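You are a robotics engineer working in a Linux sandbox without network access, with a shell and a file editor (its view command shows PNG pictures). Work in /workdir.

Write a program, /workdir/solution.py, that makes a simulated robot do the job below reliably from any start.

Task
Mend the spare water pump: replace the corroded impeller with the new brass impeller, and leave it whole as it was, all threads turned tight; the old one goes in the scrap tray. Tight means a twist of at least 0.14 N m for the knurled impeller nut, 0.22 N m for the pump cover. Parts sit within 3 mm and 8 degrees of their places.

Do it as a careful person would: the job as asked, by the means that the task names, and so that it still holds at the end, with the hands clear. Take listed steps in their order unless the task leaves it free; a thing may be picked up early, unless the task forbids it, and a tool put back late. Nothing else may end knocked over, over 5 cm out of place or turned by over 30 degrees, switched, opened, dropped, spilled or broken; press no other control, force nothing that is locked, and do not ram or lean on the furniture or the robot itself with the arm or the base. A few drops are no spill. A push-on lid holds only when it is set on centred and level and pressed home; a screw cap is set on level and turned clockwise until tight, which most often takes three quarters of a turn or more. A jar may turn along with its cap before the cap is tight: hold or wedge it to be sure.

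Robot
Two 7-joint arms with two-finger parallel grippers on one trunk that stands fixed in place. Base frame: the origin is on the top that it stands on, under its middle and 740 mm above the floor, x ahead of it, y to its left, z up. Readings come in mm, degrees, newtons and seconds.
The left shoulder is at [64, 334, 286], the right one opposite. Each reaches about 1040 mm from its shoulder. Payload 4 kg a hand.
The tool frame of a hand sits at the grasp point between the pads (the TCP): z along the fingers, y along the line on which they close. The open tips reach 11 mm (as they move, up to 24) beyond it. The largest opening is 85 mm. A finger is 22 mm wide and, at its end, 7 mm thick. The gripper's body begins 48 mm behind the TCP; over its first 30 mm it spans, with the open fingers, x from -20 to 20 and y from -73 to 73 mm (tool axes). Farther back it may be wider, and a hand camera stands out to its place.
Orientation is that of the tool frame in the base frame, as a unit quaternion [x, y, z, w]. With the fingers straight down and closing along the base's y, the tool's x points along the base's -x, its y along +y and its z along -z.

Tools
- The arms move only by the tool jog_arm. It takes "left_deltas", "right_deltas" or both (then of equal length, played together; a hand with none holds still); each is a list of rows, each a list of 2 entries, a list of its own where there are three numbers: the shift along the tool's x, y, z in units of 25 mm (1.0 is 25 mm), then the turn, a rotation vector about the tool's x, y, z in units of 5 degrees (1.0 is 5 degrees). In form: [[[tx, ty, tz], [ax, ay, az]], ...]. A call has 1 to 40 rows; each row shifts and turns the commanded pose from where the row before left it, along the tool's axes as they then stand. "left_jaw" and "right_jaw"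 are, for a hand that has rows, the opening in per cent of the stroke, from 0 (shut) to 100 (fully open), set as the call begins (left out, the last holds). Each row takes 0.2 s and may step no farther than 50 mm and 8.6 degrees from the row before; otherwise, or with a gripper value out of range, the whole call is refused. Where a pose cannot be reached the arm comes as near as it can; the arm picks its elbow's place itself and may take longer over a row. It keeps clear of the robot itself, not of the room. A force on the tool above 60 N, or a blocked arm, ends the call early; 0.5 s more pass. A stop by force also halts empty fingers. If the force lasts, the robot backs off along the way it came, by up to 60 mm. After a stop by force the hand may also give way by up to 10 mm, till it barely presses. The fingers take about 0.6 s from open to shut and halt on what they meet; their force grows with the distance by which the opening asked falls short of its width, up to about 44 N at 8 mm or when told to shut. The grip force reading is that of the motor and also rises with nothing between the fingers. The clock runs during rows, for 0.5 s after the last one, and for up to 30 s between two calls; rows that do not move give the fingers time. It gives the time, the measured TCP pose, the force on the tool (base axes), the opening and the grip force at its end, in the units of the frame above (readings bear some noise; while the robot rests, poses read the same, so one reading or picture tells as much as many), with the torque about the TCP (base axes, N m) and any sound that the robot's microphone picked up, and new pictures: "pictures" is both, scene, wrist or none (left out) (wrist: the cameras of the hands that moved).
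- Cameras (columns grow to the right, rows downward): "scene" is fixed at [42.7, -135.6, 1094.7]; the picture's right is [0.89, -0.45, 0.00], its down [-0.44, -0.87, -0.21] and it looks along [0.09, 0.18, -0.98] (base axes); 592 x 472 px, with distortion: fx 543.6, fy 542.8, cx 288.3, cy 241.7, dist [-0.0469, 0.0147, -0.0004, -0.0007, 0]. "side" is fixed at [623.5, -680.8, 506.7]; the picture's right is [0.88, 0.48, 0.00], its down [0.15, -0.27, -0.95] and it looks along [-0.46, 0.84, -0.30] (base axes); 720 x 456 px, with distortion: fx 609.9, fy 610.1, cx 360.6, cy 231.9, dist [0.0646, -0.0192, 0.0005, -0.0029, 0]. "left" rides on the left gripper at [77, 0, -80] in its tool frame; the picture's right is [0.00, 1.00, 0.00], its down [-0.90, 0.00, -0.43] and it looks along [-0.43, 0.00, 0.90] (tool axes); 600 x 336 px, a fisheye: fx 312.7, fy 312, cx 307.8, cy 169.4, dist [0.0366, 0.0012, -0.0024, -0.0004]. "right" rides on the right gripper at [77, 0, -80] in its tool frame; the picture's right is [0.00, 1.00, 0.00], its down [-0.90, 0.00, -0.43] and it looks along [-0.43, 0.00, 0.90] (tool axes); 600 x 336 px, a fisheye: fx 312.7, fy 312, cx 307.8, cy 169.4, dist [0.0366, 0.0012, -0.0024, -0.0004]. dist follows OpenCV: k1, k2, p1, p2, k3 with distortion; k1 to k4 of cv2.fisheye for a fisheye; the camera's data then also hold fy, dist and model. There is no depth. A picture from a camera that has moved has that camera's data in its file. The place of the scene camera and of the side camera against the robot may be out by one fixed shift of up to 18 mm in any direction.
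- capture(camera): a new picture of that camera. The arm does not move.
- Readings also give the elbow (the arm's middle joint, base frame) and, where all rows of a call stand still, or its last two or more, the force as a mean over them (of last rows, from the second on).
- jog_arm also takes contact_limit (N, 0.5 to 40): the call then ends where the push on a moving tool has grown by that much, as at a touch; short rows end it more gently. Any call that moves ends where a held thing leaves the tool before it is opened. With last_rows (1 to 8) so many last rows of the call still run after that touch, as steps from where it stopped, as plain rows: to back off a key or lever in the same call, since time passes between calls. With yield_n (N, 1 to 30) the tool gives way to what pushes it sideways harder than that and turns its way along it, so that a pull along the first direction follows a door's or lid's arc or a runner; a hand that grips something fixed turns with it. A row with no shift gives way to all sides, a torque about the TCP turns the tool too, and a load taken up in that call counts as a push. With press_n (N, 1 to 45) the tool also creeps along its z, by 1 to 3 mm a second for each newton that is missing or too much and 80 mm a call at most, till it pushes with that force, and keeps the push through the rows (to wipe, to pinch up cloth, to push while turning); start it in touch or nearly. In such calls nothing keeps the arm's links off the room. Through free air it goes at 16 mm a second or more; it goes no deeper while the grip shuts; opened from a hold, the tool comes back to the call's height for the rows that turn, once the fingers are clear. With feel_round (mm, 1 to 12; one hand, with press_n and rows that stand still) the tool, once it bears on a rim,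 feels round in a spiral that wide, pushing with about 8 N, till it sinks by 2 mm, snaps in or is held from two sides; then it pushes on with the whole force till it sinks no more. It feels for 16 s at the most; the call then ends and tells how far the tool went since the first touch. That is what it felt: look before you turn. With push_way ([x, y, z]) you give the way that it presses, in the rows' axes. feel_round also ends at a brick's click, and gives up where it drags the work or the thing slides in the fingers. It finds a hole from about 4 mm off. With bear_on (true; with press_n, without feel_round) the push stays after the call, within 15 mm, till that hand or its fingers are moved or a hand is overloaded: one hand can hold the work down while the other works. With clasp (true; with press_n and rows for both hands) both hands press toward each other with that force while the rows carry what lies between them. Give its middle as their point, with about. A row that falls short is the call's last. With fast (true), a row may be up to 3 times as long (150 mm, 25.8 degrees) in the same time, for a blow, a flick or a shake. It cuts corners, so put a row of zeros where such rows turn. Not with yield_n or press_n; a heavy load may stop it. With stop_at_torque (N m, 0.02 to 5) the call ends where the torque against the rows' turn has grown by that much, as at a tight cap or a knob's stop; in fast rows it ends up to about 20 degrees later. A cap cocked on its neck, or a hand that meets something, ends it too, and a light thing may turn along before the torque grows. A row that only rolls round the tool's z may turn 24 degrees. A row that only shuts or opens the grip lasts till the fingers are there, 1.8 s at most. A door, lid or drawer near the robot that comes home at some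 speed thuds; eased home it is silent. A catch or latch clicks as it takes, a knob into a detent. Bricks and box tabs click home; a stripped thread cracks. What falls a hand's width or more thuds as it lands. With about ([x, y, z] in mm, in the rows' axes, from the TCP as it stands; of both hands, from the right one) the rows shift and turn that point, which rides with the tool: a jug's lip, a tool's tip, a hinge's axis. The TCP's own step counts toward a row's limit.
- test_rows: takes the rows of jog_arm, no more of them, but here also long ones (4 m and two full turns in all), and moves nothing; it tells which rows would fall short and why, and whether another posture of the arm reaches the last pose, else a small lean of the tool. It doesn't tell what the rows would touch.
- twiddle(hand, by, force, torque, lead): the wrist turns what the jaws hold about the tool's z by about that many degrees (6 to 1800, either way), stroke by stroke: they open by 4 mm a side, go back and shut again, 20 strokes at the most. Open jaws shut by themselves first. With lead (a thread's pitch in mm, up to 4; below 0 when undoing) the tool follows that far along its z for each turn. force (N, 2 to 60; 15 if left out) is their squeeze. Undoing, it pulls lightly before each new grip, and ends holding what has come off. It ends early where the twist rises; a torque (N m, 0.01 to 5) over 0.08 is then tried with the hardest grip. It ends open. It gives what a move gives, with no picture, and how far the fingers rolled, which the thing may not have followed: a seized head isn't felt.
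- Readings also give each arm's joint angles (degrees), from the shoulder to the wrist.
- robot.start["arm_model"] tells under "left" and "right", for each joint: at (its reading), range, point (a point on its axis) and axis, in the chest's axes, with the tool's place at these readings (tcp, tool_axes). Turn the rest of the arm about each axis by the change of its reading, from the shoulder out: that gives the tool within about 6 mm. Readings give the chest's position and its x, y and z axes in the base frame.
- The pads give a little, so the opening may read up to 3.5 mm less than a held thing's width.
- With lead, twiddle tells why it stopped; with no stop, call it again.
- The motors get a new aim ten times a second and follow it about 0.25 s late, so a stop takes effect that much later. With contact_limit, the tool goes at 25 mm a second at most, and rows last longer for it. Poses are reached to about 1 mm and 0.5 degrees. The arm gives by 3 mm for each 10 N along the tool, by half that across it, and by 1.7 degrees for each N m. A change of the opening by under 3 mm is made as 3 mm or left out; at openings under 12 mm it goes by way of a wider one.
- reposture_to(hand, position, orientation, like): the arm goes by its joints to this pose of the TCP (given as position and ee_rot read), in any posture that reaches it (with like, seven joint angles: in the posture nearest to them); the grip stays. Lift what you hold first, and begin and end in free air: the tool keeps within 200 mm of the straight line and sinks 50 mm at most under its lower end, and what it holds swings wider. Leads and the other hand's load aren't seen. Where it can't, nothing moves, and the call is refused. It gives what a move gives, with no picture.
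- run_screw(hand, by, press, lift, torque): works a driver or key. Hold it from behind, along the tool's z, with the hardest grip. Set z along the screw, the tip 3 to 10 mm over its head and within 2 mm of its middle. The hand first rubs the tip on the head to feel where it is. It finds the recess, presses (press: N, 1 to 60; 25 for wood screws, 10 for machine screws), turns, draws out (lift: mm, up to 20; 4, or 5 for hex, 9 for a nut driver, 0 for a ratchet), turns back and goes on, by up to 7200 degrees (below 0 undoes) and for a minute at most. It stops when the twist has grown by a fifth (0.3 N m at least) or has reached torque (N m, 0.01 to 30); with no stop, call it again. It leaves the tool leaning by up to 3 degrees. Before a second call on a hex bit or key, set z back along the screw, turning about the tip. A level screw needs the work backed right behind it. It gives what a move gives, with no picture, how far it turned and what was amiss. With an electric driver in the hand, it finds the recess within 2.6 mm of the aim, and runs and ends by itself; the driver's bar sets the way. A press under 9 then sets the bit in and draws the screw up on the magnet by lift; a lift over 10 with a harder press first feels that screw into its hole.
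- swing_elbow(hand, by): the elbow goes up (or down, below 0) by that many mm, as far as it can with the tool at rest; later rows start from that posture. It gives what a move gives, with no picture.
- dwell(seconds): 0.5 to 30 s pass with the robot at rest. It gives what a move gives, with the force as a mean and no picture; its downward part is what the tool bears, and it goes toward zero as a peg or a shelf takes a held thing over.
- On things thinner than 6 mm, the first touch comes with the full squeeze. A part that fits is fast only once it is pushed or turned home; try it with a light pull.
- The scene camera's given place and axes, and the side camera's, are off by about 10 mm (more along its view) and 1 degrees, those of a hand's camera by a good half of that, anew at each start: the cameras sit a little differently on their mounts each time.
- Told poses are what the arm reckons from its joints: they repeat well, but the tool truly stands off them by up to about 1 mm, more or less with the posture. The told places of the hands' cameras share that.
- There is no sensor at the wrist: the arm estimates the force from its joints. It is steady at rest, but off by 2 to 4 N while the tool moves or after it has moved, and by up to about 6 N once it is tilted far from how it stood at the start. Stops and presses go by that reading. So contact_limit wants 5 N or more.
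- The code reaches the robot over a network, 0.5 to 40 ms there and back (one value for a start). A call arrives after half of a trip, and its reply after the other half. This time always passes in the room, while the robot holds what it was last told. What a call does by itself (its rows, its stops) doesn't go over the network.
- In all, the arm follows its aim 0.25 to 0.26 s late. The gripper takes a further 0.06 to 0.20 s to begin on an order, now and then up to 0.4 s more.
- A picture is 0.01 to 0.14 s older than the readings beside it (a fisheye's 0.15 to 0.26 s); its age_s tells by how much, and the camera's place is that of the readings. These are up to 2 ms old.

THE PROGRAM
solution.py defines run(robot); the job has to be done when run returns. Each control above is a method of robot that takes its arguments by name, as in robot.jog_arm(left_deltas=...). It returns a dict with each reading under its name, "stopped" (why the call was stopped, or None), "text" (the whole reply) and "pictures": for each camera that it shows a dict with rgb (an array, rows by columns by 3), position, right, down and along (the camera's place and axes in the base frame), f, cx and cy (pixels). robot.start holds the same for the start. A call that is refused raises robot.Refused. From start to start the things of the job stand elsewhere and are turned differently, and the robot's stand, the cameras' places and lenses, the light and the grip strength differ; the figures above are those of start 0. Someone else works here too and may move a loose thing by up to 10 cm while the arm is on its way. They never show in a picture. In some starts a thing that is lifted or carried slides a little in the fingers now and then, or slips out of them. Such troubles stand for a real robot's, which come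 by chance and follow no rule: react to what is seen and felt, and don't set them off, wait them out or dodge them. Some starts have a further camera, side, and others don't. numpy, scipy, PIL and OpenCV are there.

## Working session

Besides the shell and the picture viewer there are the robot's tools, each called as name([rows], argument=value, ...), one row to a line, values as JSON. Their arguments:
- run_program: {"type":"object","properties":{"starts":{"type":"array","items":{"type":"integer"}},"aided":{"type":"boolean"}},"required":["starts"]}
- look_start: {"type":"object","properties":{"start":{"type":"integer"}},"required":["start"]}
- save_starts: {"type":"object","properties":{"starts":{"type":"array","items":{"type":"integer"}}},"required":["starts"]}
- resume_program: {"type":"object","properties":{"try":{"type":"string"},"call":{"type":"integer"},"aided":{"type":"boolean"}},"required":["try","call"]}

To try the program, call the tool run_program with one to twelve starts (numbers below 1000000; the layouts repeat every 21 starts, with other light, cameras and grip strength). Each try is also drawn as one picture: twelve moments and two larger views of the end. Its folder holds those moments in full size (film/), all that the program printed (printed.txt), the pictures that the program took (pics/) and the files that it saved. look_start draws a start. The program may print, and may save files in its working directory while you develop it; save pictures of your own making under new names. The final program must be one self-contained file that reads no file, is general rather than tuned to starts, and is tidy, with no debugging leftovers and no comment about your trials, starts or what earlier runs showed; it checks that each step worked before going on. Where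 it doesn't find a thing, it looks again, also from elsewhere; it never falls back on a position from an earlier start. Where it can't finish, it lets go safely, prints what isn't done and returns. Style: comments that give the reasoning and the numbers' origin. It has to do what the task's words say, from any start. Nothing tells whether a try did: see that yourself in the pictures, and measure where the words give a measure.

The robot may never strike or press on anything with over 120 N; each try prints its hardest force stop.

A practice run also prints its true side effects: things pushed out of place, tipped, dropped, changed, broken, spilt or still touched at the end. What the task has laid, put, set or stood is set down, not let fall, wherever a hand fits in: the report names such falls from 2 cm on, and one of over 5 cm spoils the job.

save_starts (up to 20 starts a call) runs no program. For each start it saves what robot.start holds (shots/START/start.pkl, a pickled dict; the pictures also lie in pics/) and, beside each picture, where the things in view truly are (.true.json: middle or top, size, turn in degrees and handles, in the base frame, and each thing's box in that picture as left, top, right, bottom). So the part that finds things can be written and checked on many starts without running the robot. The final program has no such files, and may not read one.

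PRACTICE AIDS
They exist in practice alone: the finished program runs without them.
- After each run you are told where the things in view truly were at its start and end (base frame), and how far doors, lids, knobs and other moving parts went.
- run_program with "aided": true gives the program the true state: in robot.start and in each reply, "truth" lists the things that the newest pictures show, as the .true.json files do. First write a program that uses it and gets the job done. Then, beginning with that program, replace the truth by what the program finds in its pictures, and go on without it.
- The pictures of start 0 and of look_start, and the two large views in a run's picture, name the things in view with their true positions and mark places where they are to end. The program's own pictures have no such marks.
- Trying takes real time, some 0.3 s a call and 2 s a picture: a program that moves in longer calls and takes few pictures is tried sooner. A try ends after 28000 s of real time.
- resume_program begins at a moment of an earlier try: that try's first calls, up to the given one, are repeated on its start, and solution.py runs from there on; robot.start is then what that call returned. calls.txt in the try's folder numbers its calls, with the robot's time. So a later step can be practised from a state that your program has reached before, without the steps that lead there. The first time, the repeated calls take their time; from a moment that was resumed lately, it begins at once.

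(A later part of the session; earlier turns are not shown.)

```bash
cd /workdir && cat src/job.py
```

```text
class Job:
    """Every trip starts and ends with the hand upright over the pump."""

    def __init__(self, robot):
        self.robot, self.arm = robot, Arm(robot)
        self.parts = self.cover, self.diffuser, self.nut, self.old, self.new = pump_parts()
        self.scene = View(robot.start["pictures"]["scene"])
        self.mount, self.shift = np.zeros(6), np.zeros(2)
        self.axis = self.tray = self.table = None
        self.yaws = None        # the ends of the hand's stroke over the pump
        self.grips = []         # (closing direction, TCP) while the fingers were on the pump
        self.way = []           # the poses that led away from the pump

    # ----- getting about

    def fold_right_arm(self):
        """Shoulder to wrist joint angles that stand the right arm over its own base, inside the table's
        outline and clear of the left arm's reach. The upper arm is stood up first, so that the swing
        stays over the base; the left hand moves in before the right forearm takes its place."""
        swing = self.arm.read["right_joint angles"][0]
        self.arm.pose_right([swing, 0, swing - 8, 88, 0, 92])
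        self.arm.pose_right([-20, 0, -20, 88, 0, 92])
        self.arm.move([250, -50, 400], -90)
        self.arm.pose_right([-73, 20, -108, 80, 0, 45])

    def follow(self, way):
        self.way = (self.way or [self.arm.pose]) + way
        self.arm.travel(way)

    def set_out(self, route):
        """The same for a route. The turn over the pump that it begins with is not undone on the way back."""
        self.way = route
        self.arm.travel([(route[0][0], self.arm.yaw, 0), *route])

    def leave(self):
        """Goes back the way it came, from the leg of it that the hand is on."""
        if self.way:
            places = np.array([place for place, _, _ in self.way])
            off = np.linalg.norm(places - self.arm.place, axis=1)
            detours = off[:-1] + off[1:] - np.linalg.norm(np.diff(places, axis=0), axis=1)
            self.arm.travel(self.way[np.argmax(detours < detours.min() + 1)::-1])
            self.way = []

    def things(self, but=None):
        """What stands on the table, as upright cylinders: the pump with its terminal box and outlet,
        the pump's head, the tray, and the parts."""
        things = [(self.axis, 76, 150), (self.axis, 48, 198), (self.tray, 60, 22)]
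        things += [(part.place, part.radius, part.top) for part in self.parts if not part.in_pump and part is not but]
        return [thing for thing in things if thing[0] is not None]

    @staticmethod
    def grip_place(part, xy, foot, yaw, lean):
        """The TCP for holding a part. The pads bear some 17 beyond the TCP, so the hand leans about that
        point; it is raised by what their corners, 11 to the side, then dip."""
        pinch = np.r_[xy, foot + part.grip - 17 + 11 * np.sin(np.radians(lean)) / 2]
        return pinch - 17 * tool_axes(yaw, lean)[:, 2]

    def route(self, part, xy, yaw, leans, chosen=False):
        """A way to just over a place on the table, with the hand at some multiple of 45 from `yaw` and
        leaning as little as it can; None if there is none. Where the place was `chosen`, not given,
        the camera too has to be over known ground."""
        things = [thing for thing in self.things(but=part) if thing[0] is not self.tray or apart(xy, self.tray) > 45]
        known, jaw = self.table.known(self.things()), part.width + 14
        yaw += 45 * round((self.arm.straight_yaw(xy) - yaw) / 45)
        # The right forearm overhangs a part of the table. The hand gets under it from a place beside it.
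        sides = [xy + radius * bearing(angle) for radius in (120, 180) for angle in range(0, 360, 30)]
        sides = sorted(filter(known, sides), key=lambda side: apart(side, self.axis) + apart(side, xy))
        for lean in leans:
            grips = []
            for to_yaw in yaw + np.arange(-180, 181, 45):
                grip = (self.grip_place(part, xy, 0, to_yaw, lean), to_yaw, lean)
                gap, sure = clearance(grip, jaw, things), known(xy + 80 * bearing(to_yaw))
                # A part that slips from a height fares badly, so the crossing is kept short: as much of
                # the turn as can be is made over the pump's middle, where it would only drop back.
                start = np.clip(to_yaw, *self.yaws)
                cost = abs(to_yaw - start) / 3 + abs(start - self.arm.yaw) / 15 - min(gap, 20) - 15 * sure
                if gap > 2 and (sure or not chosen):
                    grips.append((cost, start, grip[0], to_yaw))
            for side in [None, *sides]:
                for _, start, place, to_yaw in sorted(grips, key=lambda grip: grip[0]):
                    # From 50 over its top the camera sees a part just as it saw the cover's dot.
                    way = [np.r_[place[:2], part.carry], np.r_[place[:2], part.top + 50]]
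                    if side is not None:
                        way[:1] = np.r_[side, part.carry], np.r_[side, LOW], np.r_[place[:2], LOW]
                        if min(clearance((at, to_yaw, lean), jaw, things) for at in np.linspace(*way[1:3], 6)) < 10:
                            continue
                    hub = np.r_[self.axis, part.carry]
                    way = [(hub, start, 0)] + [(at, to_yaw, lean) for at in way]
                    if self.arm.reaches((hub, self.arm.yaw, 0), *way, (place - 5 * UP, to_yaw, lean)):
                        return way
        return None

    def pump_yaw(self, yaw, period):
        """Of the yaws that repeat this one, that nearest to the middle of the hand's range over the pump."""
        middle = np.mean(self.yaws)
        return middle + wrap(yaw - middle, period)

    def over_pump(self, z, yaw=None):
        self.arm.move([*self.axis, z], yaw, 0)

    # ----- finding things

    def look(self):
        self.arm.settle()  # a picture is up to 0.26 s old, and the arm settles 0.25 s late
        view = View(self.robot.capture(camera="left")["pictures"]["left"], self.mount, self.shift)
        if self.table:
            self.table.add(view)
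        return view

    def survey(self, guesses, z):
        """Views from over these places and then from a ring round the trunk. The hand keeps within 300
        of the trunk, where the room is free at this height, and turns so that it gets there."""
        guesses = [xy * min(1, 300 / apart(xy, (0, 0))) for xy in guesses]
        for xy in guesses + [220 * bearing(angle) for angle in (-20, -60, 20, -100, -140)]:
            for turn in (0, 45, -45, 90, -90):
                yaw = self.arm.yaw + turn
                way = [(np.r_[self.arm.aim[:2], z], self.arm.yaw, 0), (np.r_[xy, z], yaw, 0)]
                if self.arm.reaches(*way):
                    self.follow(way)
                    yield self.look()
                    self.leave()
                    break

    def search(self, name, find, guesses):
        """Looks from one place after another until `find` sees the thing clearly, or takes the best of
        all. Gives its place and the view of it."""
        best = (0.5, None, None)
        guesses = [xy + share * (self.axis - xy) for xy in guesses for share in (0, 0.5)]
        for view in self.survey(guesses, SURVEY):
            best = max([best] + [(fit, xy, view) for fit, xy in find(view)], key=lambda one: one[0])
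            if best[0] > 0.68:  # other things on the table fit by up to 0.64
                break
        self.leave()
        if best[1] is None:
            raise Trouble(f"the {name} is nowhere to be seen")
        return best[1:]

    def note(self, part, xy, view):
        part.place = xy
        if part.square:  # the hub is an octagon with its corners on the square's axes
            part.yaw = square_yaw(view, xy, part.foot + part.top, part.square)[0] + 22.5

    def find_part(self, part):
        """Finds a part anywhere on the table, looking first where it was, or where the scene camera had it."""
        others = [(self.axis, 70, 0)] + [(one.place, one.radius, 0) for one in self.parts if not one.in_pump and one is not part]
        taken = self.table.under(others, 0)
        new = self.table.bare | self.table.under([(self.tray, 60, 0), (self.axis, 100, 0)], 0)

        def doubt(xy):
            return 0 if part.place is None else 0.25 * (not new[self.table.cell(xy)]) + 0.0003 * apart(xy, part.place)

        def find(view):
            return [(fit - doubt(xy), xy) for fit, xy in sightings(view, part, self.axis, part.foot, 400) if not taken[self.table.cell(xy)]]
        guesses = [xy for _, xy in find(self.scene)[:1]] if part.place is None else [part.place]
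        self.note(part, *self.search(part.name, find, guesses))

    def find_tray(self):
        def find(view):
            return [(fit, xy) for fit, xy in match_tray(view, self.axis, 350) if apart(xy, self.axis) > 110]
        guesses = [xy for _, xy in find(self.scene)[:1]] if self.tray is None else [self.tray]
        self.tray, _ = self.search("scrap tray", find, guesses)

    def find_pump(self):
        cover = self.cover
        guesses = [xy for _, xy in sightings(self.scene, cover, (0, 0), cover.seat, 330)[:2]]
        for view in self.survey(guesses, 400):
            for _, xy in sightings(view, cover, self.arm.aim[:2], cover.seat, 200)[:2]:
                if self.sight_pump(xy):
                    return
        raise Trouble("the pump is nowhere to be seen")

    def yaw_range(self, xy):
        """The yaws at which the hand can work on a pump at xy: of the stretches that allow a quarter
        turn with some to spare, that which has the camera facing most nearly ahead."""
        def works(yaw):
            return self.arm.reaches(*[(np.r_[xy, z], yaw, 0) for z in (self.arm.aim[2], 155)])
        straight = 15 * round(self.arm.straight_yaw(xy) / 15)
        stretches = [list(stretch) for good, stretch in groupby(range(straight - 195, straight + 196, 15), works) if good]
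        # Farther round than 120 from straight, the elbow has to swing out to help the wrist.
        stretches = [sorted(one, key=lambda yaw: abs(yaw - straight))[:17] for one in stretches if np.ptp(one) > 100]
        return min(((min(one), max(one)) for one in stretches), key=lambda ends: abs(np.mean(ends)), default=None)

    def sight_pump(self, xy):
        """Calibrates on what looks like the cover. A picture of one, as on the leaflet, fails here,
        because it does not keep its place between the views."""
        yaws = self.yaw_range(xy) if apart(xy, (0, 0)) < 330 else None
        if yaws is None:
            return False
        start, pictures = self.arm.pose, []
        for z, share in ((400, 0.5), (SURVEY, 0), (250, 0), (250, 0.33), (250, 0.67), (250, 1), (SURVEY, 1), (SURVEY, 0.5)):
            pose = (np.r_[xy, z], yaws[0] + share * np.ptp(yaws), 0)
            if self.arm.reaches(pose):
                self.arm.move(*pose)
                pictures.append(self.look().picture)
        axis, mount, agreeing = calibrate(pictures, self.cover, xy)
        if agreeing < 5:
            self.arm.move(*start)
            return False
        self.axis, self.mount = axis, mount
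        yaws = self.yaw_range(axis) or yaws
        half = np.ptp(yaws) // 45 * 45 / 2  # a stroke is a multiple of 45 long, so that each new grip meets flats
        self.yaws = np.mean(yaws) - half, np.mean(yaws) + half
        self.table = Table(axis)
        for picture in pictures:
            self.table.add(View(picture, mount))
        self.way = []
        self.over_pump(HIGH, np.mean(self.yaws))
        return True

    def find_shaft(self):
        """Reads how the shaft's square is turned, where it shows bright in the old impeller's hub. The
        camera is brought nearly over it, so that the stud on it hides nothing."""
        readings = []
        for turn in (0, 30, -30, 45, -45):
            yaw = np.mean(self.yaws) + turn
            pose = (np.r_[self.axis - 60 * bearing(yaw), 205], yaw, 0)
            if len(readings) < 3 and self.arm.reaches(pose):
                self.follow([pose])
                readings.append(square_yaw(self.look(), self.axis, self.old.seat + self.old.top, self.old.square))
                self.leave()
        total = sum(clarity * np.exp(4j * np.radians(yaw)) for yaw, clarity in readings)
        if abs(total) < 0.3:
            raise Trouble("the square of the shaft cannot be made out")
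        self.old.yaw = self.new.seat_yaw = np.degrees(np.angle(total)) / 4 + 22.5

    def feel_axis(self):
        """Shut on a part of the pump, the hand is drawn onto its axis along the line of closing."""
        self.grips.append((self.arm.axes[:2, 1], self.arm.place[:2]))

    def refine_axis(self):
        """Grips at several yaws give the axis to a few tenths. The camera is out by as much elsewhere."""
        ways, places = np.array(self.grips).transpose(1, 0, 2)
        change = np.linalg.lstsq(ways, np.sum(ways * (places - self.axis), axis=1), rcond=0.2)[0]
        self.axis, self.shift = self.axis + change, self.shift + change

    # ----- taking and laying

    def grasp(self, part, place):
        """From straight over a part: down and shut. If the fingertips land on it, it stands higher than thought."""
        arm = self.arm
        arm.open(part.width + 14)
        if arm.slide(place[2]):
            arm.move(arm.aim + 2 * UP)
        arm.grip(part)
        part.yaw += wrap(arm.yaw - part.yaw, 45)  # the pads turn it until they lie on its flats
        self.twist = arm.yaw - part.yaw

    def pick(self, part, leans):
        """Takes a part from the table. It is looked at from close by, since it may have been moved."""
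        arm = self.arm
        for _ in range(TRIES + 1):
            way = self.route(part, part.place, part.yaw, leans)
            if way is None:
                self.find_part(part)
                continue
            arm.open(part.width + 14)
            self.set_out(way)
            view, believed = self.look(), part.place
            seen = sightings(view, part, believed, part.foot, 40)
            if seen:
                self.note(part, seen[0][1], view)
                yaw = arm.yaw + wrap(part.yaw - arm.yaw, 45)
                if apart(part.place, believed) < 8 and abs(yaw - arm.yaw) < 8:
                    place = self.grip_place(part, part.place, part.foot, yaw, arm.lean)
                    self.follow([(np.r_[place[:2], part.top + TIPS + 12], yaw, arm.lean)])
                    self.grasp(part, place)
                    self.lean = arm.lean
                    self.leave()
                    return
            self.leave()
            if not seen:
                self.find_part(part)
        raise Trouble(f"the hand cannot get at the {part.name}")

    def lay(self, part, way, foot):
        """Sets the held part down at the end of that way. False, and the part kept, if something is under it."""
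        arm = self.arm
        self.set_out(way)
        rest = self.grip_place(part, arm.aim[:2], foot, arm.yaw, arm.lean)[2]
        # A part that has slid in the fingers touches a little early; the lowest thing about is 12 high.
        landed = arm.slide(rest - 8) and arm.place[2] < rest + 11
        if landed:
            arm.open(part.width + 14)
            part.place, part.foot = (arm.place + 17 * arm.axes[:, 2])[:2], foot
            part.yaw = arm.yaw - self.twist
        arm.move(np.r_[arm.aim[:2], way[-1][0][2]])
        if landed:
            view = self.look()
            for _, xy in sightings(view, part, part.place, foot, 15)[:1]:
                self.note(part, xy, view)
        self.leave()
        return landed

    def lay_aside(self, part):
        """Lays the held part on bare table, where the upright hand can take it again."""
        for tried, xy in enumerate(self.table.spots(self.things(but=part), part.radius)):
            way = self.route(part, xy, self.arm.yaw, [0], chosen=True)
            if way and self.lean:
                way = self.route(part, xy, way[-1][1], [self.lean], chosen=True)
            if way and self.lay(part, way, 0):
                return
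            if tried > 25:
                break
        raise Trouble(f"there is no room to lay the {part.name}")

    def take_out(self, part):
        """Takes a part off the pump, unscrewing it if need be."""
        arm = self.arm
        arm.open(part.width + 14)
        self.over_pump(HIGH, self.yaws[0] if part.turns else self.pump_yaw(part.yaw, 45))
        arm.settle()
        foot = part.seat + part.loose * part.turns * part.pitch
        self.over_pump(foot + part.top + TIPS + 12)
        self.grasp(part, np.r_[self.axis, foot + part.grip])
        self.lean = 0
        if part.turns:
            self.unscrew(part)
        elif part is self.diffuser:
            part.seat_yaw = part.yaw
        if arm.slide(part.carry - 12, step=5):
            raise Trouble(f"the {part.name} is stuck on the pump")
        part.in_pump, part.place, part.foot = False, self.axis, 0

    def take(self, part, leans=(0, 20)):
        if part.in_pump:
            self.take_out(part)
        else:
            self.pick(part, leans)

    def recover(self, part):
        """After a slip or a missed grip: where is the part now?"""
        arm = self.arm
        arm.take_measured()
        arm.open(part.width + 14)
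        part.place = arm.place[:2]
        self.leave()
        self.over_pump(HIGH)
        part.in_pump = False
        if apart(part.place, self.axis) < 50:  # it may have dropped back, if not all the way
            self.over_pump(HIGH, np.mean(self.yaws))
            view = self.look()
            part.in_pump = any(sightings(view, part, self.axis, part.seat + rise, 8) for rise in (0, 10, 20))
        if not part.in_pump:
            self.find_part(part)

    def persist(self, part, attempt):
        for _ in range(TRIES):
            try:
                if attempt(part):
                    return
            except Slip as slip:
                print(f"{slip}: looking for it")
                self.recover(part)
        raise Trouble(f"{TRIES} tries with the {part.name} have failed")

    # ----- threads

    def regrip(self, part, yaw, turns_off):
        """Takes a new hold on a threaded part that is so many turns from tight."""
        self.arm.open(part.width + 14)
        self.arm.roll(yaw)
        self.over_pump(part.seat + part.grip + part.pitch * np.clip(turns_off, 0, part.turns))
        self.arm.grip(part)

    def unscrew(self, part):
        """Strokes anticlockwise, from a grip at the stroke's start, until a light pull lifts the part.
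        The arm's give takes up the rise within a stroke."""
        arm, (low, high) = self.arm, self.yaws
        turned = part.loose * part.turns
        while turned < part.turns + 3:
            self.feel_axis()
            arm.roll(high)
            self.feel_axis()
            self.refine_axis()
            turned += (high - low) / 360
            if turned > part.turns - 0.3:
                part.loose = True
                if not arm.slide(arm.aim[2] + 8, step=2):
                    self.twist = arm.yaw - part.yaw
                    return
            self.regrip(part, low, turned)
        raise Trouble(f"the {part.name} does not come off")

    def screw_on(self, part):
        """Strokes clockwise until the part is tight. False if it never is.

        The full grip is the torque limiter: at 0.5 N m on the nut and 1 N m on the cover, well over what
        is asked, the flats begin to prise the fingers apart. The opening shows that far more surely than
        the noisy torque reading does, so both are asked for, in short steps near the thread's end."""
        arm, (low, high) = self.arm, self.yaws
        turned, start = 0, arm.yaw  # the first grip is on the flats that it was brought by
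        while turned < part.turns + 2:
            self.regrip(part, start, part.turns - turned)
            arm.move(arm.aim - (0.5 + part.pitch * (start - low) / 360) * UP)  # a light push all through the stroke
            arm.roll(max(start - 360 * max(part.turns - 0.2 - turned, 0), low))
            narrowest, twist = arm.read["left_width"], 0
            while arm.yaw > low + 1:
                arm.roll(max(arm.yaw - 6, low))
                narrowest, twist = min(narrowest, arm.read["left_width"]), max(twist, arm.read["left_ft_torque"][2])
                if arm.read["left_width"] > narrowest + 0.5 and twist > 2 * part.tight:
                    print(f"The {part.name} is tight: {twist:.2f} N m.")
                    return True
            turned, start = turned + (start - low) / 360, high
        return False

    def stands_home(self, part):
        """Feels the height of a part's top with the shut fingertips: a cocked one jams tight too high."""
        arm, top = self.arm, part.seat + part.top + TIPS
        arm.open(part.width + 14)
        self.over_pump(top + 10)
        arm.open(0)
        home = arm.slide(top - 6, step=2) and arm.place[2] < top + 2
        self.over_pump(top + 10)
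        return home

    def seat(self, part):
        """Lowers the held part into the pump and lets go. False, and the part kept, if it does not go in."""
        arm = self.arm
        rest = part.seat + part.turns * part.pitch + part.grip

        def is_in():  # a part that misses stops at least 4 too high
            return arm.place[2] < rest + 2

        arm.settle()
        self.over_pump(part.carry - 10, arm.yaw if part.turns else self.pump_yaw(part.seat_yaw + self.twist, 90))
        arm.slide(rest - 6, force=10)
        felt = not is_in()
        if felt:
            arm.press([STILL] * 2, press_n=8, feel_round=4)
        if not is_in() and part.square:  # on the shaft but turned a little: rock it by 10 degrees each way
            arm.press([[[0, 0, 0], [0, 0, 0.4 * way]] for way in [1] * 5 + [-1] * 10 + [1] * 5], press_n=6)
        part.in_pump = is_in()
        if part.in_pump:
            arm.open(part.width + 14)
        if felt:
            arm.come_free(part.carry)
            self.over_pump(part.carry)
        return part.in_pump

    # ----- the steps

    def put_aside(self, part):
        if part.in_pump:
            self.take_out(part)
            self.lay_aside(part)
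        return True

    def scrap(self, part):
        self.find_tray()
        self.take(part)
        way = self.route(part, self.tray, self.arm.yaw, [self.lean])
        if not (way and self.lay(part, way, 4)):  # the tray's floor is 4 high
            self.lay_aside(part)
        self.find_tray()
        return apart(part.place, self.tray) < 40

    def refit(self, part):
        self.take(part)
        if self.lean or not self.seat(part):  # a new, upright grip is needed
            self.lay_aside(part)
            return False
        home = not part.turns or (self.screw_on(part) and self.stands_home(part))
        self.arm.open(part.width + 14)
        self.over_pump(HIGH)
        return home

    def steps(self):
        def step(attempt, part):
            return lambda: self.persist(part, attempt)
        return [
            ("fold the right arm away", self.fold_right_arm),
            ("find the pump", self.find_pump),
            ("find the scrap tray", self.find_tray),
            ("find the brass impeller", lambda: self.find_part(self.new)),
            ("unscrew the cover", step(self.put_aside, self.cover)),
            ("lift out the diffuser ring", step(self.put_aside, self.diffuser)),
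            ("unscrew the nut", step(self.put_aside, self.nut)),
            ("find the shaft", self.find_shaft),
            ("put the corroded impeller in the scrap tray", step(self.scrap, self.old)),
            ("fit the brass impeller", step(self.refit, self.new)),
            ("screw the nut tight", step(self.refit, self.nut)),
            ("put the diffuser ring back", step(self.refit, self.diffuser)),
            ("screw the cover tight", step(self.refit, self.cover)),
            ("lift the hand clear", lambda: self.over_pump(SURVEY))]

    def let_go(self):
        """Sets down what is held, straight under the hand, and goes up."""
        arm = self.arm
        arm.take_measured()
        if arm.load:
            arm.slide(TIPS)
            arm.open(arm.load.width + 14)
        self.leave()


def run(robot):
    job = Job(robot)
    steps = job.steps()
    for done, (_, step) in enumerate(steps):
        try:
            step()
        except (Trouble, robot.Refused) as trouble:
            print(f"Stopped: {trouble}. Not done: {'; '.join(name for name, _ in steps[done:])}.")
            try:
                job.let_go()
            except (Trouble, robot.Refused) as further:
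                print(f"The hand could not be cleared: {further}.")
            return
    print("The pump is mended.")
```

```bash
cd /workdir && cat src/hook.py build.sh t6.py drops.py x_drop.py; ls
```

```text
# ======================= DEV HOOK (not in the final program) =======================
import functools, pickle, time, traceback
_L = open('log.txt', 'w'); _T = {}; _N = {'reach': 0, 'look': 0}; _J = []; _NOTE = []
np.set_printoptions(precision=1, suppress=True, linewidth=200)
_NAMES = {'pump cover': 'pump cover', 'diffuser ring': 'diffuser ring', 'impeller nut': 'knurled impeller nut', 'corroded impeller': 'corroded impeller', 'brass impeller': 'new brass impeller'}
def _log(*a): print(*a, file=_L, flush=True)
def _truth(r):
    for t in r.get('truth') or []: _T[t['name']] = t
def _true(part):
    t = _T.get(_NAMES[part.name]); return t and (np.array(t['centre']), t.get('yaw'), t.get('tilt'), t.get('foot_top_z'))
_send = Arm.send
def _send2(self, rows, **o):
    try: return _send(self, rows, **o)
    finally:
        r = self.read; _truth(r); heard = [l for l in r['text'].split('\n') if 'heard' in l]
        _log(f"    t={r['time_s']:.1f} n={len(rows)} {o} p={self.place} d={self.place - self.aim} yaw={self.yaw:.0f} lean={self.lean} F={r['left_ft_force']} Tz={r['left_ft_torque'][2]} w={r['left_width']} g={r['left_finger_force']}", (r['stopped'] or '')[:150], *heard)
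        if heard: _NOTE.append(f"t={r['time_s']:.0f} {heard[0][:60]}")
        if 'feel_round' in o or 'press_n' in o: _NOTE.append(f"t={r['time_s']:.0f} {'feel' if 'feel_round' in o else 'rock'} {self.load and self.load.name} z={self.place[2]}")
Arm.send = _send2
_reaches = Arm.reaches
def _reaches2(self, *w): _N['reach'] += 1; return _reaches(self, *w)
Arm.reaches = _reaches2
def _look(self):
    self.arm.settle()
    r = self.robot.capture(camera='left'); _truth(r); _N['look'] += 1
    view = View(r['pictures']['left'], self.mount, self.shift)
    pickle.dump((view.picture, self.mount, self.arm.pose, r.get('truth'), list(_J)), open(f"look{_N['look']:02d}.pkl", 'wb'))
    _log('    LOOK', _N['look'])
    if self.table: self.table.add(view)
    return view
Job.look = _look
_sightings = sightings
def sightings(view, part, xy, foot, reach):
    out = _sightings(view, part, xy, foot, reach); t = _true(part)
    raw = match(view, part.edges, xy, foot, reach, 1)
    _log('    SEE', part.name, [(round(f, 2), p) for f, p in out[:3]], 'raw', [(round(f, 2), p, np.round(view.colour(p, foot + part.patch[0], *part.patch[1:]), 2).tolist()) for f, p in raw], 'true', t)
    return out
_square = square_yaw
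def square_yaw(*a):
    out = _square(*a); _log('    SQUARE %.1f %.2f' % out); return out
def _wrap(name):
    f = getattr(Job, name)
    @functools.wraps(f)
    def g(self, *a, **k):
        part = next((x for x in a if isinstance(x, Part)), None); n = _N['reach']
        _J.append(name + (':' + part.name if part else '')); _log('>' * len(_J), _J[-1], f"t={self.arm.read['time_s']:.0f}")
        if name == 'seat' and _T:
            _truth(self.robot.capture(camera='left')); t = _true(part)
            if t: _log('    INHAND', part.name, self.arm.axes.T @ (t[0] - self.arm.place) - [0, 0, part.grip - part.top / 2], 'tilt', t[2], 'yaw err', t[1] is not None and wrap(t[1] + 22.5 - (self.arm.yaw - self.twist), 90))
        try:
            out = f(self, *a, **k)
            if name == 'route': _log('    ROUTE', a[1], a[3], out and [(p, y, l) for p, y, l in out], 'tests', _N['reach'] - n)
            elif name in ('sight_pump', 'unscrew'): _log('    AXIS', out, self.axis, np.round(self.mount, 2).tolist(), self.yaws, _true(self.cover))
            elif name == 'find_shaft': _log('    SHAFT', self.old.yaw - 22.5, _true(self.old))
            elif name == 'find_tray': _log('    TRAY', self.tray, _T.get('scrap tray', {}).get('centre'))
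            elif name in ('find_part', 'lay', 'recover'): _log('    PART', out, part.place, round(part.yaw - 22.5, 1), part.in_pump, _true(part))
            elif out is not None: _log('    =', name, out)
            if out is False and name in ('seat', 'lay', 'screw_on', 'stands_home', 'sight_pump'): _NOTE.append(f"t={self.arm.read['time_s']:.0f} FALSE {_J[-1]}")
            return out
        except Exception as e:
            _log('    !!', name, repr(e)); raise
        finally: _J.pop()
    setattr(Job, name, g)
for _n in 'find_pump sight_pump find_tray find_part find_shaft route pick lay lay_aside take_out recover unscrew screw_on stands_home seat put_aside scrap refit let_go'.split(): _wrap(_n)
_run = run
def run(robot):
    _truth(robot.start); box = []; init = Job.__init__
    def init2(self, r): init(self, r); box.append(self)
    Job.__init__ = init2
    try: _run(robot)
    except Exception: traceback.print_exc(); _log(traceback.format_exc())
    print(f"t={box[0].arm.read['time_s']:.0f}", _N, *_NOTE[:14], sep=' | ')
#!/bin/sh
# build.sh [dev [extra.py]] -> solution.py
cd /workdir
cat src/head.py src/see.py src/arm.py src/job.py > solution.py
[ "$1" = dev ] && cat src/hook.py >> solution.py
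[ -n "$2" ] && cat "$2" >> solution.py
python3 -c "import ast;ast.parse(open('solution.py').read())" && wc -l solution.py
import sys; sys.path.insert(0,'/workdir')
from drops import *
import time
def outline(part, axis, eye):
    """Points along the edges that show from `eye`, and their directions, for a part with its middle at the origin."""
    disc, rim, hub, top = part.body
    sight = eye / np.linalg.norm(eye)
    across = np.cross(axis, sight + 1e-6); across /= np.linalg.norm(across)
    ahead = np.cross(across, axis)
    turn = np.linspace(0, 2 * np.pi, 32, endpoint=False)[:, None]
    out, along = np.cos(turn) * across + np.sin(turn) * ahead, np.cos(turn) * ahead - np.sin(turn) * across
    facing = sight @ axis
    points, ways = [], []
    for radius, height in (part.edges if facing > 0 else part.under):
        points.append(radius * out + (height - top / 2) * axis); ways.append(along * radius * 2*np.pi/32)
    if abs(axis[2]) < 0.9:
        # far edges, and flanks
        for radius, low, high in ((disc, 0, rim), (hub, rim, top)):
            steps = np.linspace(low, high, 6)[1:-1, None]
            for side in (-1, 1):
                points.append(side * radius * across + (steps - top / 2) * axis); ways.append(np.tile(axis * (high-low) / 4, (4, 1)))
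            points.append((radius * out + ((low if facing > 0 else high) - top / 2) * axis)[:17]); ways.append(along[:17] * radius * 2*np.pi/32)
        points, ways = np.concatenate(points), np.concatenate(ways)
        # hidden by the disc or the hub?
        ray = points[:, None] + np.arange(3, 2 * disc, 2)[:, None] * sight
        h = ray @ axis + top / 2; r = np.linalg.norm(np.cross(ray, axis), axis=-1)
        hidden = ((h > 0.3) & (r < np.where(h < rim, disc, hub * (h < top - 0.3)) - 0.5)).any(axis=1)
        hidden[:32*len(part.under)] &= facing > 0
        return points[~hidden], ways[~hidden]
    return np.concatenate(points), np.concatenate(ways)

def fits(view, part, places, ground, axes):
    middle = places.mean(axis=0)
    cell = view.pixel_size(middle, ground)
    count = int(1.5*(apart(places, middle).max() + 2 * part.radius) / cell)
    edges = view.edges(middle, ground, count, cell).astype('c8')
    eye, res = view.place, []
    for axis in axes:
        z = ground + part.height(axis)
        points, ways = outline(part, axis, eye - [*middle, z])
        drop = eye[2] - z - points[:, 2]
        off = ((places - eye[:2]) @ [1, 1j])[:, None].astype('c8') + (points[:, :2] @ [1, 1j]).astype('c8')
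        way = (ways[:, :2] @ [1, 1j]).astype('c8') + off * (ways[:, 2] / drop).astype('f4')
        at = (off * ((eye[2] - ground) / drop).astype('f4') + np.complex64((eye[:2] - middle) @ [1, 1j])) / cell + (count + 0.5) * (1 + 1j)
        e = edges[np.clip(at.imag.astype(int), 0, 2 * count), np.clip(at.real.astype(int), 0, 2 * count)]
        size = np.abs(way) + 1e-6
        res.append((-(e * np.conj(way) ** 2).real / size).sum(1) / size.sum(1))
    return np.array(res)
def grid(xy, reach, step):
    s=np.arange(-reach,reach+.1,step); return xy+np.dstack(np.meshgrid(s,s)).reshape(-1,2)
if __name__=='__main__':
  for d in sorted(glob.glob('/workdir/runs/031_*')):
    run=d.split('/')[-1]; per={}
    for f,view,pose,t,st in looks(run):
        if st and st[0].startswith('drop:') and len(st)==1:
            n=st[0][5:]; x=t.get(NAMES[n])
            if x and 0<x['centre'][2]<100: per.setdefault(n,[]).append((view,x,pose[0][2]))
    for n,l in per.items():
        part=PARTS[n]; x=l[0][1]; c=np.array(x['centre'][:2]); axes=part.postures(); s=f"{run[9:]:>2} {n[:9]:9} t{x['tilt']:<3}"
        for far in (1,0):
            vs=[v for v,_,z in l if (z>300)==far]
            if not vs: continue
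            pl=grid(c+.3,20,2.5 if far else 1); t0=time.time()
            F=np.mean([fits(v,part,pl,0,axes) for v in vs],axis=0); m=F.max(1); k=m.argmax()
            s+=f" | n{len(vs)} up {m[0]:.2f} inv {m[1]:.2f} side {m[2:].max():.2f} err {apart(pl[F[k].argmax()],c):.1f} {'OK ' if min(k,2)=={0:0,13:0,180:1}.get(x['tilt'],2) or ('nut' in n and k<2 and x['tilt']!=90) else 'BAD'} h{(k-2)*15 if k>1 else ''}"
        print(s)
import sys; sys.path.insert(0,'/workdir')
import pickle,glob,numpy as np,cv2
exec(open('/workdir/src/head.py').read()+open('/workdir/src/see.py').read())
from data import sheet
NAMES = {'pump cover': 'pump cover', 'diffuser ring': 'diffuser ring', 'impeller nut': 'knurled impeller nut', 'corroded impeller': 'corroded impeller', 'brass impeller': 'new brass impeller'}
PARTS={p.name:p for p in pump_parts()}
def looks(run):
    for f in sorted(glob.glob(f'/workdir/runs/{run}/look*.pkl')):
        p,m,pose,t,st=pickle.load(open(f,'rb')); yield f,View(p,m),pose,{x['name']:x for x in t or []},st
def crop(view,c,size=60,out=200):
    u,v=view.pixels(np.array(c,float)); s=size/view.pixel_size(c[:2],c[2])
    M=np.array([[out/2/s,0,out/2-u*out/2/s],[0,out/2/s,out/2-v*out/2/s]])
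    return cv2.warpAffine(view.rgb,M,(out,out),flags=cv2.INTER_CUBIC)
if __name__=='__main__':
    ims=[];lab=[]
    for d in sorted(glob.glob('/workdir/runs/031_*')):
        run=d.split('/')[-1]; per={}
        for f,view,pose,t,st in looks(run):
            if st and st[0].startswith('drop:') and len(st)==1:
                n=st[0][5:]; x=t.get(NAMES[n])
                if x and (x['tilt']>5 or x['centre'][2]>100): per.setdefault(n,[]).append((crop(view,x['centre'],PARTS[n].radius+22,170),f"{run[9:]}/{f[-6:-4]} t{x['tilt']}"))
        for n,l in per.items():
            for im,la in (l[:1]+l[-2:]): ims.append(im); lab.append(la)
    sheet(ims,9,labels=lab)

# ---- experiment: deliberate drops (dev only)
def _steps(self):
    rng = np.random.default_rng(int(abs(sum(self.robot.start['left_joint angles'])) * 10))
    arm = self.arm
    def record(part, tag):
        arm.take_measured(); at = arm.place; arm.open(part.width + 14); self.leave(); self.over_pump(HIGH)
        self.robot.dwell(seconds=1.5)
        views = self.survey([at[:2], (at[:2] + self.axis) / 2], SURVEY)
        next(views); next(views); self.leave()
        t = _true(part); print('DROP', part.name, tag, 'hand', at, 'r', round(apart(at, self.axis)), '->', t, 'r', t and round(apart(t[0], self.axis)))
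        part.place, part.in_pump = t[0][:2], False
        if t[0][2] > -50 and apart(part.place, (0, 0)) < 420:
            for dx in (0, 1):
                for turn in (0, 45, -45, 90, -90):
                    yaw = np.mean(self.yaws) + turn + 60 * dx
                    pose = (np.r_[part.place, 230], yaw, 0)
                    if arm.reaches(pose): self.follow([pose]); self.look(); self.leave(); break
        pickle.dump({k: v for k, v in vars(self).items() if k in ('mount', 'shift', 'axis', 'tray', 'yaws', 'grips')} | {'bare': self.table.bare, 'aim': (arm.aim, arm.aim_axes, arm.yaw), 'time': arm.read['time_s'],
                     'parts': [{k: v for k, v in vars(p).items() if k != 'colour'} for p in self.parts]}, open(f'state_{part.name.split()[0]}.pkl', 'wb'))
        return t
    def drop(part, r=None):
        _J.append('drop:' + part.name)
        for xy in self.table.spots(self.things(but=part), part.radius):
            way = self.route(part, xy, arm.yaw, [0], chosen=True)
            if way and len(way) == 3: break
        hub, over, low = way
        if r is None:
            r = rng.choice([100, 130, -1, -2])
        if r < 0:
            self.set_out(way[:2]); self.way = way
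            arm.move(over[0] - rng.uniform(40, 90) * UP); rest = [over] if r == -1 else [low]
        else:
            share = min(r / apart(over[0], hub[0]), 0.95); inbound = rng.random() < 0.5 and r > 0
            self.set_out([hub, (hub[0] + share * (over[0] - hub[0]), hub[1] + share * (over[1] - hub[1]), 0)]); self.way = way
            rest = [hub] if inbound else [over] if r > 0 else [arm.pose]; r = f"{r}{'in' if inbound else 'out'}"
        arm.load = None; at = arm.place
        arm.run(rest, left_jaw=(part.width + 3) / 0.85); arm.settle()
        t = record(part, f'{r} from {at}'); _J.pop(); return t
    def go():
        for part, r in ((self.cover, None), (self.diffuser, None), (self.nut, rng.choice([0, 0, 10, 40, 100, -1])), (self.old, rng.choice([0, 15, 40, 70, 100]))):
            if part is self.old: self.find_shaft()
            self.take_out(part)
            t = drop(part, r)
            if t[0][2] > 100: break
    return [('fold', self.fold_right_arm), ('pump', self.find_pump), ('tray', self.find_tray), ('brass', lambda: self.find_part(self.new)), ('drops', go)]
Job.steps = _steps
__pycache__
build.sh
cal.py
cal2.py
col.py
data.py
dev.py
drops.py
ed.py
lg.py
mont.py
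pics
runs
shots
slips.py
solution.py
src
src_030
src_032
start0
t1.py
t2.py
t3.py
t4.py
t5.py
t6.py
v
x_drop.py
```

```bash
cd /workdir && cat data.py | head -40 && python3 drops.py && ls v | head; cat ed.py lg.py
```

```text
import sys,glob; sys.path.insert(0,'/workdir')
from dev import *
def folder(n): return [f for f in sorted(glob.glob(f'/workdir/runs/02[345]_start{n}'))][-1]
def load(n,name):
    pic,rd,t=pickle.load(open(f'{folder(n)}/{name}.pkl','rb')); return pic,rd,{x['name']:x for x in t}
def sheet(ims,cols,path='/workdir/v/m.png',labels=None):
    ims=[np.ascontiguousarray((np.dstack([i]*3) if i.ndim==2 else i)[:,:,::-1]).astype('u1') for i in ims]
    for k,i in enumerate(ims): cv2.putText(i,str(labels[k] if labels else k),(3,14),0,0.5,(0,255,0),1)
    while len(ims)%cols: ims.append(ims[0]*0)
    cv2.imwrite(path,np.vstack([np.hstack(ims[i:i+cols]) for i in range(0,len(ims),cols)]))
look29.png
look30.png
look31.png
look32.png
look33.png
look34.png
look35.png
look36.png
m.png
scene_a.png
class Ed:
    def __init__(s,f): s.f='/workdir/src/'+f+'.py'; s.t=open(s.f).read()
    def rep(s,a,b):
        assert s.t.count(a)==1,(s.t.count(a),a); s.t=s.t.replace(a,b); open(s.f,'w').write(s.t); return s
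    def between(s,a,b,new):
        i=s.t.index(a); j=s.t.index(b,i); s.t=s.t[:i]+new+s.t[j:]; open(s.f,'w').write(s.t); return s
import sys,re
# lg.py RUNDIR t0 t1 [nomoves]  -> compact log excerpt
d,t0,t1=sys.argv[1],float(sys.argv[2]),float(sys.argv[3]); t=0
for l in open(f'/workdir/runs/{d}/log.txt'):
    m=re.search(r't=([0-9.]+)',l)
    if m: t=float(m.group(1))
    if t0<=t<=t1 and not (len(sys.argv)>4 and l.startswith('    t=')):
        l=re.sub(r'np\.(float|int)\d+|array','',l); l=re.sub(r'(\d\.\d\d)\d+',r'\1',l); l=re.sub(r' +',' ',l)
        l=l.replace("stopped in row","STOP").replace("(left hand): the force on the tool changed by as much as was asked; the commanded pose now lies on the row's line, as far along as t","contact").replace("'contact_limit'","cl").replace("'left_jaw'","jaw").replace(' lean=0','').replace(' {}','')
        print(l.rstrip()[:230])
```

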